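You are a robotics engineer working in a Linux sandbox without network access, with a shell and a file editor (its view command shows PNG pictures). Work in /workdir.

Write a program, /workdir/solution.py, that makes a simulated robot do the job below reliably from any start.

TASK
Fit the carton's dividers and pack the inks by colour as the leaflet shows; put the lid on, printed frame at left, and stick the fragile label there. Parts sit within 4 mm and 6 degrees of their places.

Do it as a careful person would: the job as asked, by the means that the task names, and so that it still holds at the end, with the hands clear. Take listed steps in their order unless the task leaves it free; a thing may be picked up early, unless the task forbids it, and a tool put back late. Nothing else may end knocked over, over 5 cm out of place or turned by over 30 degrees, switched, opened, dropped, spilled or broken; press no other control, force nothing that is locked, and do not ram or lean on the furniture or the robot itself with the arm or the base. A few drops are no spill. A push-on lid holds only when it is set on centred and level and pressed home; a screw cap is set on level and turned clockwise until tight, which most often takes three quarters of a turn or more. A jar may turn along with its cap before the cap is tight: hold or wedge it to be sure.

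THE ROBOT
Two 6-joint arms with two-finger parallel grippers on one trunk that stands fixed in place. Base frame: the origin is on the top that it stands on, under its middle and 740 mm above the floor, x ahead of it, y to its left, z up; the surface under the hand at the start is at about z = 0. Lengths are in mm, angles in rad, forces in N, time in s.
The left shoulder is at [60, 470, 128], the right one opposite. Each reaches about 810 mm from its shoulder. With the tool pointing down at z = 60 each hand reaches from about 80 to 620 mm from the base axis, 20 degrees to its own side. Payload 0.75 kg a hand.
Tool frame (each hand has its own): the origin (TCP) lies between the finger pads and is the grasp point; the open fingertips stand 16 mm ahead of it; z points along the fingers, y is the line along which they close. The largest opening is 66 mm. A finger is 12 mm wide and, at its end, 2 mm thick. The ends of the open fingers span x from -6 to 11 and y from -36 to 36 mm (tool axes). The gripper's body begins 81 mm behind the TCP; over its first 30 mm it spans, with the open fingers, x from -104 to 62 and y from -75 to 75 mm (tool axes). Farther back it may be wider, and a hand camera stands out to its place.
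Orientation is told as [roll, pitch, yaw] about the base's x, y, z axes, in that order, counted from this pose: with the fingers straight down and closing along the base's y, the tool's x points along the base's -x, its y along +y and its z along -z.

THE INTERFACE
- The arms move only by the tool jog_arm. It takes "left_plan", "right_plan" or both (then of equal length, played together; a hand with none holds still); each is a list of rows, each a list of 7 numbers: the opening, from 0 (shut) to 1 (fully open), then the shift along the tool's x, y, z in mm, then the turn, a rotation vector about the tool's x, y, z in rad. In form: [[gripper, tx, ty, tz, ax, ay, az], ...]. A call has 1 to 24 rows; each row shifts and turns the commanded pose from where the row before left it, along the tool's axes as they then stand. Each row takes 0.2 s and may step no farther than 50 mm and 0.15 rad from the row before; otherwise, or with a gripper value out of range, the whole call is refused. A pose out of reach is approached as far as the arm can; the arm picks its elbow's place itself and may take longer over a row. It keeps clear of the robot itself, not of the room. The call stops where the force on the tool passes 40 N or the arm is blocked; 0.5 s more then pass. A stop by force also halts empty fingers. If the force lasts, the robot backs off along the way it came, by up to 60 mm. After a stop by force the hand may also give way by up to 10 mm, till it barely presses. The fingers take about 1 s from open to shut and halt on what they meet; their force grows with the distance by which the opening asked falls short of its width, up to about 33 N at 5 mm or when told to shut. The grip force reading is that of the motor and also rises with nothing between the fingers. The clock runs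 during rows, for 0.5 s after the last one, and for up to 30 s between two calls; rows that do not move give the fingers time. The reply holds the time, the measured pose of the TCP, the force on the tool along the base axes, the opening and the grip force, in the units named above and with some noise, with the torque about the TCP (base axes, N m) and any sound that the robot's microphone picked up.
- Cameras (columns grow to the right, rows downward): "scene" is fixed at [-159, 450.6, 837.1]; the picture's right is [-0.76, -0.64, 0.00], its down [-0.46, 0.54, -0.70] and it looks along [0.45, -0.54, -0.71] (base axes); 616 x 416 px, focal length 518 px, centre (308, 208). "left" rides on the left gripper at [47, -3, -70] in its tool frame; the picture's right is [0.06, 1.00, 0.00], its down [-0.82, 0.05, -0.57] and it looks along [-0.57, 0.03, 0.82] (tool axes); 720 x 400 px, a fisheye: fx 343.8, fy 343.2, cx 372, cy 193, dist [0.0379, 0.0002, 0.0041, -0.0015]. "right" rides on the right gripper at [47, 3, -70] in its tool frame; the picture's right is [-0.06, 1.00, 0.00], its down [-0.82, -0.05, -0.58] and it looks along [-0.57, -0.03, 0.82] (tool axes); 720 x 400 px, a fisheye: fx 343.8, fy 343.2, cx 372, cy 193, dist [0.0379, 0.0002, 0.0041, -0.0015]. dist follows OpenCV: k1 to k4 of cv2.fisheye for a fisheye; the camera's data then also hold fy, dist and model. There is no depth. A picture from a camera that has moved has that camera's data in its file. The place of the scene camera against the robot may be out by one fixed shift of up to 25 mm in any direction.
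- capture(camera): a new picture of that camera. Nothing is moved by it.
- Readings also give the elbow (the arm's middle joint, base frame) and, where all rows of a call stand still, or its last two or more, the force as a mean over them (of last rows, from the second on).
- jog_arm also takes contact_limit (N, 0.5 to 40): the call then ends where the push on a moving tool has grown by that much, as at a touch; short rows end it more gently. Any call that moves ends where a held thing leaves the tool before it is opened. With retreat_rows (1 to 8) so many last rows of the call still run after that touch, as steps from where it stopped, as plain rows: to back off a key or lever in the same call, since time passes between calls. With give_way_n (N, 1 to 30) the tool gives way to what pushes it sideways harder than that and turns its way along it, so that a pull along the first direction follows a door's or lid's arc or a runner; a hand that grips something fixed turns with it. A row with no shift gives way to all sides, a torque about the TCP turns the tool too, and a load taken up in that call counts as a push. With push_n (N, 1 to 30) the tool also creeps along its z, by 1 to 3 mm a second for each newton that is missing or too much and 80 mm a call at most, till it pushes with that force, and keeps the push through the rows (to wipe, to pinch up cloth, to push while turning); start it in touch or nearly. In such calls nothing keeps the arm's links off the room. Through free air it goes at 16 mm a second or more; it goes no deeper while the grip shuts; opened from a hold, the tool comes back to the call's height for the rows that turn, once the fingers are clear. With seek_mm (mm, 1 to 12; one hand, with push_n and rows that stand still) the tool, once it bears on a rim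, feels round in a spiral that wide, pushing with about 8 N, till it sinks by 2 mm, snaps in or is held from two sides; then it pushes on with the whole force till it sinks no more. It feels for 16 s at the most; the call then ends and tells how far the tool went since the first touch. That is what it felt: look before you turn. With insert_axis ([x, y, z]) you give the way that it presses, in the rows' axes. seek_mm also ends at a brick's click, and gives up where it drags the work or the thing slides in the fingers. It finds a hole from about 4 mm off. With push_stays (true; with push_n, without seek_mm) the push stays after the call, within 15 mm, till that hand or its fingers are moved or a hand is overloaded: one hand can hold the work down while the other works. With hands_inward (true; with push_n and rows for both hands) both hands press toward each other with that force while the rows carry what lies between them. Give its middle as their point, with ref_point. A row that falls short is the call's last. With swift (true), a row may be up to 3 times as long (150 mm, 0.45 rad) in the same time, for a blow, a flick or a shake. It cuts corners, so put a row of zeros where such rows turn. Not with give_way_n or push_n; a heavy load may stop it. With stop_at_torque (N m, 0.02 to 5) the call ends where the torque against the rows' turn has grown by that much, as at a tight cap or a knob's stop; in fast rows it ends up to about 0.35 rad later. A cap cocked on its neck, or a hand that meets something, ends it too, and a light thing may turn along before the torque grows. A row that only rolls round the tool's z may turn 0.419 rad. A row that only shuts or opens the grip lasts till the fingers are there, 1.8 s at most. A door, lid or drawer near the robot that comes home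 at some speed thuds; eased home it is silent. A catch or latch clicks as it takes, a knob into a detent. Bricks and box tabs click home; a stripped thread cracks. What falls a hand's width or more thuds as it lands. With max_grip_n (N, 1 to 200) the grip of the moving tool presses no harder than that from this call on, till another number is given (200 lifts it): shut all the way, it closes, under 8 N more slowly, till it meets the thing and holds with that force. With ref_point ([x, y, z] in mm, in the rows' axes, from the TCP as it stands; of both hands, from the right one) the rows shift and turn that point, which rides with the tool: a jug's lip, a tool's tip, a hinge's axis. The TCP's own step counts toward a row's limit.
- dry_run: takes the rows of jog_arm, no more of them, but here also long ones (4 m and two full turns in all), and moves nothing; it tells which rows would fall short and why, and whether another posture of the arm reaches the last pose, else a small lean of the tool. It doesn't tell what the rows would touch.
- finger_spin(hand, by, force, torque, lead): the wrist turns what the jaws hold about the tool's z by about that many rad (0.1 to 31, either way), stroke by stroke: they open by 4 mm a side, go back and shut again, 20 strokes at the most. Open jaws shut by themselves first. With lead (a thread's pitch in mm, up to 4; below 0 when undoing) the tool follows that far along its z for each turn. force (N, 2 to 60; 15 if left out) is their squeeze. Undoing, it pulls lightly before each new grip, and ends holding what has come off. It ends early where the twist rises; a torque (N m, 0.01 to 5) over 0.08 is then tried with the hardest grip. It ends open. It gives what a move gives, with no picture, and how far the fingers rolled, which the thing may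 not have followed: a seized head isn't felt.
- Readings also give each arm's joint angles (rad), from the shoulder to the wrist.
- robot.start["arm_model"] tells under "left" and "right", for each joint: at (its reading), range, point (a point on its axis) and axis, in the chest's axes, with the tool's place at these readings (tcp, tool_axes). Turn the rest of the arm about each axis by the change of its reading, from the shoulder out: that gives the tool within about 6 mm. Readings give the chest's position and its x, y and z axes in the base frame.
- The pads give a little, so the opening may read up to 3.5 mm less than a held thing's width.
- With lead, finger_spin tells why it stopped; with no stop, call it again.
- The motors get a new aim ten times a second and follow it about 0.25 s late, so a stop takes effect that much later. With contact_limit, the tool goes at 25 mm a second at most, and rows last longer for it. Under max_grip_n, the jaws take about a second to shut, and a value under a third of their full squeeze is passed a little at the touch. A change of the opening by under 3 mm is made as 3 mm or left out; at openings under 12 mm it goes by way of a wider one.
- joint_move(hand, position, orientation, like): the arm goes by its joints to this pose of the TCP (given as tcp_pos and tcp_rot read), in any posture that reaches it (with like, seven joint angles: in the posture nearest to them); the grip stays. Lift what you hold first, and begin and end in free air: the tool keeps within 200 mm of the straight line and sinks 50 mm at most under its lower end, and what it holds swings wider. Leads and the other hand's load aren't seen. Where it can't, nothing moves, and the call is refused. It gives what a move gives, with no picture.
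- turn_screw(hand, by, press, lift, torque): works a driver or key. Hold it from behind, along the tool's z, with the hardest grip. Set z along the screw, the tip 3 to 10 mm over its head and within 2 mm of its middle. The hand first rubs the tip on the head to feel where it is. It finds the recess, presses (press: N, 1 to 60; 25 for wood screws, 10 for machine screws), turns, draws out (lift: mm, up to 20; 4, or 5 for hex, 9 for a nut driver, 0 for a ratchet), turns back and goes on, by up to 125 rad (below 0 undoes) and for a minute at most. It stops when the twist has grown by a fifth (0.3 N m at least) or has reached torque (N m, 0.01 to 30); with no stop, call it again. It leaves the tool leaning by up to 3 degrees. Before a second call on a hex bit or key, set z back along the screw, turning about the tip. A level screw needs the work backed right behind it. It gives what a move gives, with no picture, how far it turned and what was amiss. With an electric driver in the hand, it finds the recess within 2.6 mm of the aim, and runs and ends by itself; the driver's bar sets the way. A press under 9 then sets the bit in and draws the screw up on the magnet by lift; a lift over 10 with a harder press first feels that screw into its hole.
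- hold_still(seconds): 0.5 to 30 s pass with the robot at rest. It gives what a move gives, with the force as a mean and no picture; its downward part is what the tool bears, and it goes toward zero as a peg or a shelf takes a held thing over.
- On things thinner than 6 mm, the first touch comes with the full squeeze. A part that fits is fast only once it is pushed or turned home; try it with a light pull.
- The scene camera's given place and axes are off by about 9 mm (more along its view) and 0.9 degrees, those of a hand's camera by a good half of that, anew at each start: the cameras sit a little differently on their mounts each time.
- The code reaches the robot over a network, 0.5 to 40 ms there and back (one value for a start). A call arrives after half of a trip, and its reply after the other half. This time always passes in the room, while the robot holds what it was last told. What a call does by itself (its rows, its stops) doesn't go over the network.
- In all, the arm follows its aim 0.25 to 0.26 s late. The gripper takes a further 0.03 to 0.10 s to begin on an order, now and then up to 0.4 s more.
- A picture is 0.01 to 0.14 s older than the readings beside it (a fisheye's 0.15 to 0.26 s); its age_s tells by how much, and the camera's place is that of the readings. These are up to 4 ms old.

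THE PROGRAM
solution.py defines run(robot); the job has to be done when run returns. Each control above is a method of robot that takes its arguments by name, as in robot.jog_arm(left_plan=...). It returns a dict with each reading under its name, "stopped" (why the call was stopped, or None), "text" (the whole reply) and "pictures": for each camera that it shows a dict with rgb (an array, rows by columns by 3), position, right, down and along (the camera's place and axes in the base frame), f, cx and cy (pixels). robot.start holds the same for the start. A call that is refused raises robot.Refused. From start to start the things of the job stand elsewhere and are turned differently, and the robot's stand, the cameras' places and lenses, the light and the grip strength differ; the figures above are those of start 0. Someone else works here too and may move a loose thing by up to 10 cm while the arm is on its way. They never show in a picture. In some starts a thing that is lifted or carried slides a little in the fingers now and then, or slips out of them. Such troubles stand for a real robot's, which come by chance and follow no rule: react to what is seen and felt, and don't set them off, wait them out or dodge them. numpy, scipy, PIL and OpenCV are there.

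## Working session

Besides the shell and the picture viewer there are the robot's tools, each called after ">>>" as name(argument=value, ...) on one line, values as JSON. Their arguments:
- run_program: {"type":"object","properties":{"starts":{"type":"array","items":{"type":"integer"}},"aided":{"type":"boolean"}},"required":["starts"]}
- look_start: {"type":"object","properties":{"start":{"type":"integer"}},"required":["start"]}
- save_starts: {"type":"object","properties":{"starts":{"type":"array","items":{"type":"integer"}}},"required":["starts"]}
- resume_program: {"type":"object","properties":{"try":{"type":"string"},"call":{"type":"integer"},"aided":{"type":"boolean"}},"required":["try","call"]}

Start 0 reads:
clock: 0.0
left_tcp_pos: [396.0, 469.4, 282.9]
left_tcp_rot: [0.002, 0.019, -0.005]
left_wrist_force: [0.1, 0.1, 0.5]
left_moment: [-0.04, -0.04, 0.03]
left_opening: 65.9
left_grasp_force: 0.1
left_joint angles: [0.003, -0.049, 0.0, 1.445, -0.002, 1.766, -0.003]
left_elbow: [105.0, 469.8, 431.1]
right_tcp_pos: [379.6, -451.6, 289.9]
right_tcp_rot: [0.0, 0.021, 0.0]
right_wrist_force: [-0.5, -1.1, -0.1]
right_moment: [-0.01, -0.03, 0.01]
right_opening: 65.9
right_grasp_force: 0.0
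right_joint angles: [0.056, -0.099, 0.0, 1.478, 0.002, 1.784, 0.056]
right_elbow: [89.9, -468.1, 432.0]
chest position: [0.1, -0.0, 127.9]
chest axes: [[1.0, 0.0004, 0.0], [-0.0004, 1.0, 0.0], [0.0, 0.0, 1.0]]
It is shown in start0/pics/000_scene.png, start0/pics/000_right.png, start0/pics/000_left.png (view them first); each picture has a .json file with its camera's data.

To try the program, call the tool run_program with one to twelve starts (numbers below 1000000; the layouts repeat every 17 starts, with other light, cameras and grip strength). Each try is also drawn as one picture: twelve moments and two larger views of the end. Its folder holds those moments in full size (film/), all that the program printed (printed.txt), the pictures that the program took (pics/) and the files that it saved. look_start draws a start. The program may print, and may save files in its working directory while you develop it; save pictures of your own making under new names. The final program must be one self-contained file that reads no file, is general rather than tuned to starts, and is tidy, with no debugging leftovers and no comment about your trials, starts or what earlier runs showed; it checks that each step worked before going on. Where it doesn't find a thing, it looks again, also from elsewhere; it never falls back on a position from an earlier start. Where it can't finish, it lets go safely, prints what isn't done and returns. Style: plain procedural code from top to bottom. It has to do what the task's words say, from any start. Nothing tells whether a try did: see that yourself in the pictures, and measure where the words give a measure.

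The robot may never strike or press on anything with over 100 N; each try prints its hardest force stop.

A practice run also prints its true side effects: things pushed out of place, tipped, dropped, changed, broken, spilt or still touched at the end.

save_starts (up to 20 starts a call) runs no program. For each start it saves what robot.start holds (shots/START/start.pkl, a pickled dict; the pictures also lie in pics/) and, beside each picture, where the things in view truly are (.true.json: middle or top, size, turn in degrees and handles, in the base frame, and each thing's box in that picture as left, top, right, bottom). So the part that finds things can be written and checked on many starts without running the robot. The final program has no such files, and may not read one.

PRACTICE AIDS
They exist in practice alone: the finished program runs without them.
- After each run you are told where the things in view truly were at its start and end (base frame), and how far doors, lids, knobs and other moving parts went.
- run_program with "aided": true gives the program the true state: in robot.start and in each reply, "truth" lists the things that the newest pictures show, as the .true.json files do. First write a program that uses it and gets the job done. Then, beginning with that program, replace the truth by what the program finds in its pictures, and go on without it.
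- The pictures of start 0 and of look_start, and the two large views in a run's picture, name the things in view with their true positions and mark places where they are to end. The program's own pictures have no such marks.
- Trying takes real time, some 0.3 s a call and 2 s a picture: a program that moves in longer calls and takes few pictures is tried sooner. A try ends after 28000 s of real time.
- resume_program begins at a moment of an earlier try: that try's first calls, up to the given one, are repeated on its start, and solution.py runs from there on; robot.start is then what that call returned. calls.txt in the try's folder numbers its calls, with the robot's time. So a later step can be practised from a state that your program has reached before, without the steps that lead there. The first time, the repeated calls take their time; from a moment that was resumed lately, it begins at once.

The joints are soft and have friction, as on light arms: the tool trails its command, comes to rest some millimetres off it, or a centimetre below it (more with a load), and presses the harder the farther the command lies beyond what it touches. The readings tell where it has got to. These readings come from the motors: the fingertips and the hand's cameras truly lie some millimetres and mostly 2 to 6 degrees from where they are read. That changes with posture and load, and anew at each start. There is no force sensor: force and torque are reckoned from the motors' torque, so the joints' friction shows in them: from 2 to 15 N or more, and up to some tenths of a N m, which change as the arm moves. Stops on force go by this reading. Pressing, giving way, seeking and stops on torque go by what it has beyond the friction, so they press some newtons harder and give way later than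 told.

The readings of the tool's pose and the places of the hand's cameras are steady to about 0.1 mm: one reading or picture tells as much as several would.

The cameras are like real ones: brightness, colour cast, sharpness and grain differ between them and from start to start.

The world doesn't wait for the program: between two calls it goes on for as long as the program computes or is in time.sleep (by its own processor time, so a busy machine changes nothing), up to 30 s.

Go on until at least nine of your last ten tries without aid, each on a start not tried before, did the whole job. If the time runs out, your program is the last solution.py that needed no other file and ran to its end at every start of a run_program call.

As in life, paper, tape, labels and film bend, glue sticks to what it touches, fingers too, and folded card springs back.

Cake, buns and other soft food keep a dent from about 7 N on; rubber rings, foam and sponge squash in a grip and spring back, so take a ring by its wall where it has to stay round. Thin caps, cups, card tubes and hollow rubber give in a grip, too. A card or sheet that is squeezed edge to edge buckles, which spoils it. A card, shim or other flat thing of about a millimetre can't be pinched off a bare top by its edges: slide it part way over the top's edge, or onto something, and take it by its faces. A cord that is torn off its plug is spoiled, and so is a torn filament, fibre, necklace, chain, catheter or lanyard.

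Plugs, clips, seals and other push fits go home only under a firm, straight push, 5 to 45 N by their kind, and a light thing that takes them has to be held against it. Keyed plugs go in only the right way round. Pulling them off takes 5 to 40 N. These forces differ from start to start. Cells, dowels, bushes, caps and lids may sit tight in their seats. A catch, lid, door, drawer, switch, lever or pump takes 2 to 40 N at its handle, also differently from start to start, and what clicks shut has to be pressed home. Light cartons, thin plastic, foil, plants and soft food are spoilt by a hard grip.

```bash
cd /workdir; ls -laR . | head -50; cat start0/pics/*.json; nproc; free -g; python3 -c "import cv2, scipy, numpy; print(cv2.__version__, scipy.__version__, numpy.__version__)"; pip list 2>/dev/null
```

```text
.:
total 16
drwxr-xr-x  4 agent agent 4096 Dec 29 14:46 .
drwxr-xr-x 22 root  root  4096 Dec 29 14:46 ..
drwxr-xr-x  2 agent agent 4096 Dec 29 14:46 pics
drwxr-xr-x  3 agent agent 4096 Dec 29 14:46 start0

./pics:
total 8
drwxr-xr-x 2 agent agent 4096 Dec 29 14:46 .
drwxr-xr-x 4 agent agent 4096 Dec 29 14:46 ..

./start0:
total 12
drwxr-xr-x 3 agent agent 4096 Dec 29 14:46 .
drwxr-xr-x 4 agent agent 4096 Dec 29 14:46 ..
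drwxr-xr-x 2 agent agent 4096 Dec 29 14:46 pics

./start0/pics:
total 1284
drwxr-xr-x 2 agent agent   4096 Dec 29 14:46 .
drwxr-xr-x 3 agent agent   4096 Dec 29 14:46 ..
-rw-r--r-- 1 agent agent    270 Jan  1  1970 000_left.json
-rw-r--r-- 1 agent agent 402886 Jan  1  1970 000_left.png
-rw-r--r-- 1 agent agent    272 Jan  1  1970 000_right.json
-rw-r--r-- 1 agent agent 374955 Jan  1  1970 000_right.png
-rw-r--r-- 1 agent agent    197 Jan  1  1970 000_scene.json
-rw-r--r-- 1 agent agent 508132 Jan  1  1970 000_scene.png
{"position": [350.1, 466.7, 353.7], "right": [-0.0546, 0.9985, 0.0041], "down": [0.8283, 0.043, 0.5587], "along": [0.5576, 0.0339, -0.8294], "f": 343.8, "cx": 372.0, "cy": 193.0, "fy": 343.2, "dist": [0.0379, 0.0002, 0.0041, -0.0015], "model": "fisheye", "age_s": 0.171}{"position": [333.9, -449.7, 360.3], "right": [0.0588, 0.9983, 0.0002], "down": [0.8284, -0.0488, 0.5579], "along": [0.557, -0.0326, -0.8298], "f": 343.8, "cx": 372.0, "cy": 193.0, "fy": 343.2, "dist": [0.0379, 0.0002, 0.0041, -0.0015], "model": "fisheye", "age_s": 0.213}{"position": [-159.0, 450.6, 837.1], "right": [-0.7643, -0.6448, 0.0], "down": [-0.4583, 0.5432, -0.7035], "along": [0.4536, -0.5377, -0.7107], "f": 518.1, "cx": 308.0, "cy": 208.0, "age_s": 0.043}2
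               total        used        free      shared  buff/cache   available
Mem:               3           0           3           0           0           3
Swap:              0           0           0
4.12.0 1.16.1 2.3.5
```

View /workdir/start0/pics/000_scene.png

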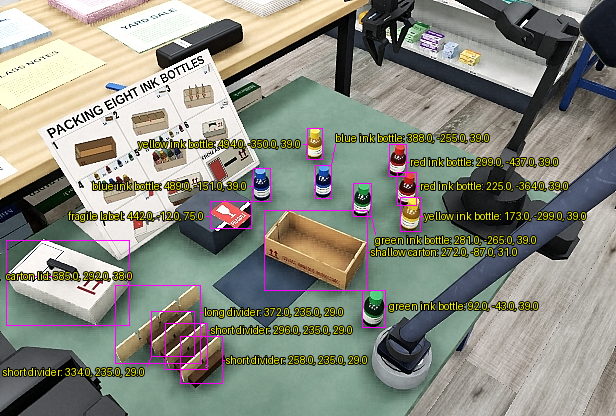

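View /workdir/start0/pics/000_right.png

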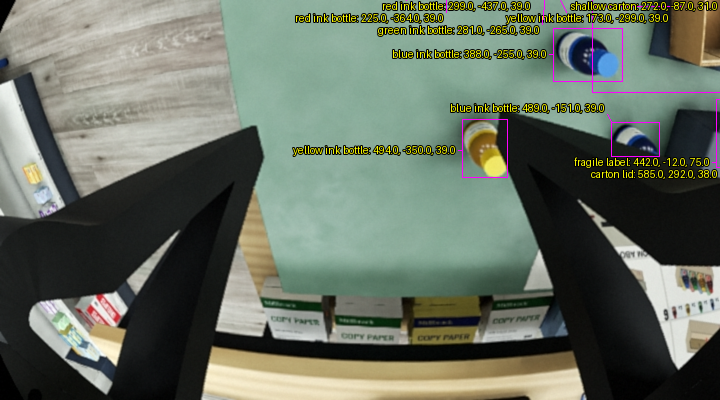

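View /workdir/start0/pics/000_left.png

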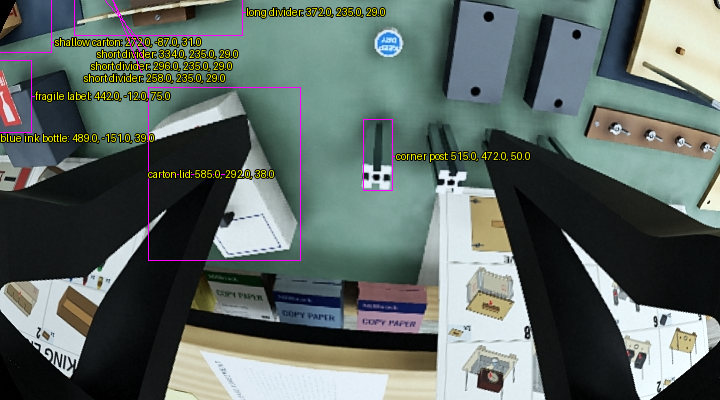

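>>> save_starts(starts=[0,1,2,3,4,5,6,7,8,9,10,11,12,13,14,15,16])

```text
shots/0: start.pkl, pics/000_scene.true.json, pics/000_right.true.json, pics/000_left.true.json
shots/1: start.pkl, pics/000_scene.true.json, pics/000_right.true.json, pics/000_left.true.json
shots/2: start.pkl, pics/000_scene.true.json, pics/000_right.true.json, pics/000_left.true.json
shots/3: start.pkl, pics/000_scene.true.json, pics/000_right.true.json, pics/000_left.true.json
shots/4: start.pkl, pics/000_scene.true.json, pics/000_right.true.json, pics/000_left.true.json
shots/5: start.pkl, pics/000_scene.true.json, pics/000_right.true.json, pics/000_left.true.json
shots/6: start.pkl, pics/000_scene.true.json, pics/000_right.true.json, pics/000_left.true.json
shots/7: start.pkl, pics/000_scene.true.json, pics/000_right.true.json, pics/000_left.true.json
shots/8: start.pkl, pics/000_scene.true.json, pics/000_right.true.json, pics/000_left.true.json
shots/9: start.pkl, pics/000_scene.true.json, pics/000_right.true.json, pics/000_left.true.json
shots/10: start.pkl, pics/000_scene.true.json, pics/000_right.true.json, pics/000_left.true.json
shots/11: start.pkl, pics/000_scene.true.json, pics/000_right.true.json, pics/000_left.true.json
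shots/12: start.pkl, pics/000_scene.true.json, pics/000_right.true.json, pics/000_left.true.json
shots/13: start.pkl, pics/000_scene.true.json, pics/000_right.true.json, pics/000_left.true.json
shots/14: start.pkl, pics/000_scene.true.json, pics/000_right.true.json, pics/000_left.true.json
shots/15: start.pkl, pics/000_scene.true.json, pics/000_right.true.json, pics/000_left.true.json
shots/16: start.pkl, pics/000_scene.true.json, pics/000_right.true.json, pics/000_left.true.json
```

>>> look_start(start=1)

```text
clock: 0.0
left_tcp_pos: [347.9, 54.0, 222.8]
left_tcp_rot: [0.019, 0.014, -0.007]
left_wrist_force: [0.3, -0.8, -0.5]
left_moment: [0.0, 0.02, -0.03]
left_opening: 66.0
left_grasp_force: 0.1
left_joint angles: [0.965, 0.621, 0.0, 0.661, 0.002, 1.881, 0.956]
left_elbow: [187.1, 287.0, 337.0]
right_tcp_pos: [395.6, -260.0, 224.7]
right_tcp_rot: [-0.01, 0.017, 0.005]
right_wrist_force: [0.8, 0.1, 0.5]
right_moment: [0.0, 0.01, -0.01]
right_opening: 66.0
right_grasp_force: 0.0
right_joint angles: [0.559, 0.136, 0.0, 1.41, 0.0, 1.616, 0.553]
right_elbow: [144.9, -416.9, 416.9]
chest position: [0.0, 0.0, 128.0]
chest axes: [[1.0, 0.0004, 0.0], [-0.0004, 1.0, 0.0], [0.0, 0.0, 1.0]]
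pictures: runs/002_start1/pics/000_scene.png, runs/002_start1/pics/000_right.png, runs/002_start1/pics/000_left.png
```

```bash
cd /workdir; for f in shots/0/pics/*.true.json; do echo $f; python3 -c "
import json,sys
d=json.load(open('$f'))
print(type(d))
for t in (d if isinstance(d,list) else d.items()): print(t)
"; done; python3 -c "
import pickle
d=pickle.load(open('shots/0/start.pkl','rb'))
for k,v in d.items():
    if k=='pictures':
        for c,p in v.items(): print(c,{a:(b if a!='rgb' else b.shape) for a,b in p.items()})
    else: print(k,':',v)
"
```

```text
shots/0/pics/000_left.true.json
<class 'dict'>
('time_s', 0.0)
('things', [{'name': 'shallow carton', 'centre': [272.0, -87.0, 31.0], 'size': [189.0, 93.0, 55.0], 'yaw': -169.0, 'tilt': 0, 'foot_top_z': [3.0, 58.0], 'box': [-24, -65, 51, 52]}, {'name': 'long divider', 'centre': [372.0, 235.0, 29.0], 'size': [181.0, 3.0, 46.0], 'yaw': -90.0, 'tilt': 0, 'foot_top_z': [6.0, 52.0], 'box': [74, -16, 242, 35]}, {'name': 'short divider', 'centre': [334.0, 235.0, 29.0], 'size': [85.0, 3.0, 46.0], 'yaw': -90.0, 'tilt': 0, 'foot_top_z': [6.0, 52.0], 'box': [97, -47, 195, -9]}, {'name': 'short divider', 'centre': [296.0, 235.0, 29.0], 'size': [85.0, 3.0, 46.0], 'yaw': -90.0, 'tilt': 0, 'foot_top_z': [6.0, 52.0], 'box': [91, -89, 197, -41]}, {'name': 'short divider', 'centre': [258.0, 235.0, 29.0], 'size': [85.0, 3.0, 46.0], 'yaw': -90.0, 'tilt': 0, 'foot_top_z': [6.0, 52.0], 'box': [84, -131, 198, -72]}, {'name': 'red ink bottle', 'centre': [299.0, -437.0, 39.0], 'size': [38.0, 38.0, 78.0], 'yaw': 81.0, 'tilt': 0, 'foot_top_z': [0.0, 78.0]}, {'name': 'yellow ink bottle', 'centre': [173.0, -299.0, 39.0], 'size': [38.0, 38.0, 78.0], 'yaw': -73.0, 'tilt': 0, 'foot_top_z': [0.0, 78.0]}, {'name': 'green ink bottle', 'centre':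 [92.0, -43.0, 39.0], 'size': [38.0, 38.0, 78.0], 'yaw': 1.0, 'tilt': 0, 'foot_top_z': [0.0, 78.0]}, {'name': 'blue ink bottle', 'centre': [489.0, -151.0, 39.0], 'size': [38.0, 38.0, 78.0], 'yaw': -26.0, 'tilt': 0, 'foot_top_z': [0.0, 78.0], 'box': [-34, 107, -1, 142]}, {'name': 'green ink bottle', 'centre': [281.0, -265.0, 39.0], 'size': [38.0, 38.0, 78.0], 'yaw': 112.0, 'tilt': 0, 'foot_top_z': [0.0, 78.0]}, {'name': 'blue ink bottle', 'centre': [388.0, -255.0, 39.0], 'size': [38.0, 38.0, 78.0], 'yaw': 129.0, 'tilt': 0, 'foot_top_z': [0.0, 78.0]}, {'name': 'red ink bottle', 'centre': [225.0, -364.0, 39.0], 'size': [38.0, 38.0, 78.0], 'yaw': -95.0, 'tilt': 0, 'foot_top_z': [0.0, 78.0]}, {'name': 'yellow ink bottle', 'centre': [494.0, -350.0, 39.0], 'size': [38.0, 38.0, 78.0], 'yaw': -168.0, 'tilt': 0, 'foot_top_z': [0.0, 78.0]}, {'name': 'carton lid', 'centre': [585.0, 292.0, 38.0], 'size': [198.0, 102.0, 75.0], 'yaw': -162.0, 'tilt': 0, 'foot_top_z': [0.0, 75.0], 'box': [148, 87, 300, 260]}, {'name': 'fragile label', 'centre': [442.0, -12.0, 75.0], 'size': [46.0, 74.0, 0.0], 'yaw': -86.0, 'tilt': 0, 'foot_top_z': [75.0, 76.0], 'box': [-21, 60, 31, 132]}, {'name': 'corner post', 'centre': [515.0, 472.0, 50.0], 'size': [24.0, 24.0, 100.0], 'yaw': -90.0, 'tilt': 0, 'foot_top_z': [0.0, 100.0], 'box': [363, 119, 392, 190]}])
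shots/0/pics/000_right.true.json
<class 'dict'>
('time_s', 0.0)
('things', [{'name': 'shallow carton', 'centre': [272.0, -87.0, 31.0], 'size': [189.0, 93.0, 55.0], 'yaw': -169.0, 'tilt': 0, 'foot_top_z': [3.0, 58.0], 'box': [592, -165, 775, 92]}, {'name': 'long divider', 'centre': [372.0, 235.0, 29.0], 'size': [181.0, 3.0, 46.0], 'yaw': -90.0, 'tilt': 0, 'foot_top_z': [6.0, 52.0]}, {'name': 'short divider', 'centre': [334.0, 235.0, 29.0], 'size': [85.0, 3.0, 46.0], 'yaw': -90.0, 'tilt': 0, 'foot_top_z': [6.0, 52.0]}, {'name': 'short divider', 'centre': [296.0, 235.0, 29.0], 'size': [85.0, 3.0, 46.0], 'yaw': -90.0, 'tilt': 0, 'foot_top_z': [6.0, 52.0]}, {'name': 'short divider', 'centre': [258.0, 235.0, 29.0], 'size': [85.0, 3.0, 46.0], 'yaw': -90.0, 'tilt': 0, 'foot_top_z': [6.0, 52.0]}, {'name': 'red ink bottle', 'centre': [299.0, -437.0, 39.0], 'size': [38.0, 38.0, 78.0], 'yaw': 81.0, 'tilt': 0, 'foot_top_z': [0.0, 78.0], 'box': [382, -78, 430, -30]}, {'name': 'yellow ink bottle', 'centre': [173.0, -299.0, 39.0], 'size': [38.0, 38.0, 78.0], 'yaw': -73.0, 'tilt': 0, 'foot_top_z': [0.0, 78.0], 'box': [506, -204, 626, -114]}, {'name': 'green ink bottle', 'centre': [92.0, -43.0, 39.0], 'size': [38.0, 38.0, 78.0], 'yaw': 1.0, 'tilt': 0, 'foot_top_z': [0.0, 78.0]}, {'name': 'blue ink bottle', 'centre': [489.0, -151.0, 39.0], 'size': [38.0, 38.0, 78.0], 'yaw': -26.0, 'tilt': 0, 'foot_top_z': [0.0, 78.0], 'box': [611, 122, 659, 156]}, {'name': 'green ink bottle', 'centre': [281.0, -265.0, 39.0], 'size': [38.0, 38.0, 78.0], 'yaw': 112.0, 'tilt': 0, 'foot_top_z': [0.0, 78.0], 'box': [546, -88, 638, -15]}, {'name': 'blue ink bottle', 'centre': [388.0, -255.0, 39.0], 'size': [38.0, 38.0, 78.0], 'yaw': 129.0, 'tilt': 0, 'foot_top_z': [0.0, 78.0], 'box': [553, 28, 622, 81]}, {'name':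 'red ink bottle', 'centre': [225.0, -364.0, 39.0], 'size': [38.0, 38.0, 78.0], 'yaw': -95.0, 'tilt': 0, 'foot_top_z': [0.0, 78.0], 'box': [450, -167, 535, -92]}, {'name': 'yellow ink bottle', 'centre': [494.0, -350.0, 39.0], 'size': [38.0, 38.0, 78.0], 'yaw': -168.0, 'tilt': 0, 'foot_top_z': [0.0, 78.0], 'box': [462, 119, 507, 177]}, {'name': 'carton lid', 'centre': [585.0, 292.0, 38.0], 'size': [198.0, 102.0, 75.0], 'yaw': -162.0, 'tilt': 0, 'foot_top_z': [0.0, 75.0], 'box': [761, 152, 783, 176]}, {'name': 'fragile label', 'centre': [442.0, -12.0, 75.0], 'size': [46.0, 74.0, 0.0], 'yaw': -86.0, 'tilt': 0, 'foot_top_z': [75.0, 76.0], 'box': [716, 99, 765, 167]}, {'name': 'corner post', 'centre': [515.0, 472.0, 50.0], 'size': [24.0, 24.0, 100.0], 'yaw': -90.0, 'tilt': 0, 'foot_top_z': [0.0, 100.0]}])
shots/0/pics/000_scene.true.json
<class 'dict'>
('time_s', 0.0)
('things', [{'name': 'shallow carton', 'centre': [272.0, -87.0, 31.0], 'size': [189.0, 93.0, 55.0], 'yaw': -169.0, 'tilt': 0, 'foot_top_z': [3.0, 58.0], 'box': [264, 210, 367, 290]}, {'name': 'long divider', 'centre': [372.0, 235.0, 29.0], 'size': [181.0, 3.0, 46.0], 'yaw': -90.0, 'tilt': 0, 'foot_top_z': [6.0, 52.0], 'box': [115, 285, 200, 363]}, {'name': 'short divider', 'centre': [334.0, 235.0, 29.0], 'size': [85.0, 3.0, 46.0], 'yaw': -90.0, 'tilt': 0, 'foot_top_z': [6.0, 52.0], 'box': [151, 311, 194, 356]}, {'name': 'short divider', 'centre': [296.0, 235.0, 29.0], 'size': [85.0, 3.0, 46.0], 'yaw': -90.0, 'tilt': 0, 'foot_top_z': [6.0, 52.0], 'box': [165, 323, 207, 369]}, {'name': 'short divider', 'centre': [258.0, 235.0, 29.0], 'size': [85.0, 3.0, 46.0], 'yaw': -90.0, 'tilt': 0, 'foot_top_z': [6.0, 52.0], 'box': [180, 336, 222, 383]}, {'name': 'red ink bottle', 'centre': [299.0, -437.0, 39.0], 'size': [38.0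, 38.0, 78.0], 'yaw': 81.0, 'tilt': 0, 'foot_top_z': [0.0, 78.0], 'box': [389, 144, 406, 176]}, {'name': 'yellow ink bottle', 'centre': [173.0, -299.0, 39.0], 'size': [38.0, 38.0, 78.0], 'yaw': -73.0, 'tilt': 0, 'foot_top_z': [0.0, 78.0], 'box': [400, 197, 420, 231]}, {'name': 'green ink bottle', 'centre': [92.0, -43.0, 39.0], 'size': [38.0, 38.0, 78.0], 'yaw': 1.0, 'tilt': 0, 'foot_top_z': [0.0, 78.0], 'box': [362, 290, 385, 327]}, {'name': 'blue ink bottle', 'centre': [489.0, -151.0, 39.0], 'size': [38.0, 38.0, 78.0], 'yaw': -26.0, 'tilt': 0, 'foot_top_z': [0.0, 78.0], 'box': [253, 168, 270, 201]}, {'name': 'green ink bottle', 'centre': [281.0, -265.0, 39.0], 'size': [38.0, 38.0, 78.0], 'yaw': 112.0, 'tilt': 0, 'foot_top_z': [0.0, 78.0], 'box': [353, 183, 371, 216]}, {'name': 'blue ink bottle', 'centre': [388.0, -255.0, 39.0], 'size': [38.0, 38.0, 78.0], 'yaw': 129.0, 'tilt': 0, 'foot_top_z': [0.0, 78.0], 'box': [315, 165, 331, 198]}, {'name': 'red ink bottle', 'centre': [225.0, -364.0, 39.0], 'size': [38.0, 38.0, 78.0], 'yaw': -95.0, 'tilt': 0, 'foot_top_z': [0.0, 78.0], 'box': [397, 172, 416, 205]}, {'name': 'yellow ink bottle', 'centre': [494.0, -350.0, 39.0], 'size': [38.0, 38.0, 78.0], 'yaw': -168.0, 'tilt': 0, 'foot_top_z': [0.0, 78.0], 'box': [307, 128, 322, 159]}, {'name': 'carton lid', 'centre': [585.0, 292.0, 38.0], 'size': [198.0, 102.0, 75.0], 'yaw': -162.0, 'tilt': 0, 'foot_top_z': [0.0, 75.0], 'box': [6, 240, 129, 325]}, {'name': 'fragile label', 'centre': [442.0, -12.0, 75.0], 'size': [46.0, 74.0, 0.0], 'yaw': -86.0, 'tilt': 0, 'foot_top_z': [75.0, 76.0], 'box': [210, 201, 251, 228]}, {'name': 'corner post', 'centre': [515.0, 472.0, 50.0], 'size': [24.0, 24.0, 100.0], 'yaw': -90.0, 'tilt': 0, 'foot_top_z': [0.0, 100.0]}])
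stopped : None
text : clock: 0.0
left_tcp_pos: [396.0, 469.4, 282.9]
left_tcp_rot: [0.002, 0.019, -0.005]
left_wrist_force: [0.1, 0.1, 0.5]
left_moment: [-0.04, -0.04, 0.03]
left_opening: 65.9
left_grasp_force: 0.1
left_joint angles: [0.003, -0.049, 0.0, 1.445, -0.002, 1.766, -0.003]
left_elbow: [105.0, 469.8, 431.1]
right_tcp_pos: [379.6, -451.6, 289.9]
right_tcp_rot: [0.0, 0.021, 0.0]
right_wrist_force: [-0.5, -1.1, -0.1]
right_moment: [-0.01, -0.03, 0.01]
right_opening: 65.9
right_grasp_force: 0.0
right_joint angles: [0.056, -0.099, 0.0, 1.478, 0.002, 1.784, 0.056]
right_elbow: [89.9, -468.1, 432.0]
chest position: [0.1, -0.0, 127.9]
chest axes: [[1.0, 0.0004, 0.0], [-0.0004, 1.0, 0.0], [0.0, 0.0, 1.0]]
clock : 0.0
left_tcp_pos : [396.0, 469.4, 282.9]
left_tcp_rot : [0.002, 0.019, -0.005]
left_wrist_force : [0.1, 0.1, 0.5]
left_moment : [-0.04, -0.04, 0.03]
left_opening : 65.9
left_grasp_force : 0.1
left_joint angles : [0.003, -0.049, 0.0, 1.445, -0.002, 1.766, -0.003]
left_elbow : [105.0, 469.8, 431.1]
right_tcp_pos : [379.6, -451.6, 289.9]
right_tcp_rot : [0.0, 0.021, 0.0]
right_wrist_force : [-0.5, -1.1, -0.1]
right_moment : [-0.01, -0.03, 0.01]
right_opening : 65.9
right_grasp_force : 0.0
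right_joint angles : [0.056, -0.099, 0.0, 1.478, 0.002, 1.784, 0.056]
right_elbow : [89.9, -468.1, 432.0]
chest position : [0.1, -0.0, 127.9]
chest axes : [[1.0, 0.0004, 0.0], [-0.0004, 1.0, 0.0], [0.0, 0.0, 1.0]]
scene {'position': array([-159. ,  450.6,  837.1]), 'right': array([-0.7643, -0.6448,  0.    ]), 'down': array([-0.4583,  0.5432, -0.7035]), 'along': array([ 0.4536, -0.5377, -0.7107]), 'f': 518.1, 'cx': 308.0, 'cy': 208.0, 'age_s': 0.043, 'rgb': (416, 616, 3)}
right {'position': array([ 333.9, -449.7,  360.3]), 'right': array([5.880e-02, 9.983e-01, 2.000e-04]), 'down': array([ 0.8284, -0.0488,  0.5579]), 'along': array([ 0.557 , -0.0326, -0.8298]), 'f': 343.8, 'cx': 372.0, 'cy': 193.0, 'fy': 343.2, 'dist': array([ 0.0379,  0.0002,  0.0041, -0.0015]), 'model': 'fisheye', 'age_s': 0.213, 'rgb': (400, 720, 3)}
left {'position': array([350.1, 466.7, 353.7]), 'right': array([-0.0546,  0.9985,  0.0041]), 'down': array([0.8283, 0.043 , 0.5587]), 'along': array([ 0.5576,  0.0339, -0.8294]), 'f': 343.8, 'cx': 372.0, 'cy': 193.0, 'fy': 343.2, 'dist': array([ 0.0379,  0.0002,  0.0041, -0.0015]), 'model': 'fisheye', 'age_s': 0.171, 'rgb': (400, 720, 3)}
arm_model : {'left': {'at': [0.00262, -0.04869, 0.0, 1.44443, -0.00209, 1.76662, -0.00419], 'range': [[-3.05433, 3.05433], [-1.81514, 1.22173], [0.0, 0.0], [0.03491, 3.10669], [-3.05433, 3.05433], [-1.8326, 2.19911], [-3.05433, 3.05433]], 'point': [[60.0, 470.0, -48.0], [60.0, 470.0, 0.0], [60.0, 470.0, 0.0], [104.9, 469.9, 302.6], [301.8, 469.3, 337.4], [400.3, 469.1, 354.8], [398.1, 469.3, 250.1]], 'axis': [[0.0, 0.0, -1.0], [0.0027, 1.0, 0.0], [0.0, 0.0, 0.0], [0.0027, 1.0, 0.0], [-0.9847, 0.0027, -0.1742], [0.0023, 1.0, 0.002], [0.0208, -0.0021, 0.9998]], 'slides': [False, False, False, False, False, False, False], 'tcp':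 [396.2, 469.5, 155.1], 'tool_axes': [[-0.9998, 0.0057, 0.02], [0.0058, 1.0, 0.0019], [-0.02, 0.002, -0.9998]]}, 'right': {'at': [0.05637, -0.09913, 0.0, 1.47847, 0.0014, 1.78338, 0.05533], 'range': [[-3.05433, 3.05433], [-1.81514, 1.22173], [0.0, 0.0], [0.03491, 3.10669], [-3.05433, 3.05433], [-1.8326, 2.19911], [-3.05433, 3.05433]], 'point': [[60.0, -470.0, -48.0], [60.0, -470.0, 0.0], [60.0, -470.0, 0.0], [89.5, -468.3, 304.5], [285.6, -457.3, 342.5], [383.6, -451.8, 361.5], [381.4, -451.8, 256.8]], 'axis': [[0.0, 0.0, 1.0], [-0.0563, 0.9984, 0.0], [0.0, 0.0, 0.0], [-0.0563, 0.9984, 0.0], [0.9802, 0.0552, 0.1903], [-0.0565, 0.9984, 0.0013], [-0.0213, 0.0001, -0.9998]], 'slides': [False, False, False, False, False, False, False], 'tcp': [379.4, -451.7, 161.8], 'tool_axes': [[-0.9998, -0.0004, 0.0205], [-0.0004, 1.0, 0.0001], [-0.0205, 0.0001, -0.9998]]}}
```

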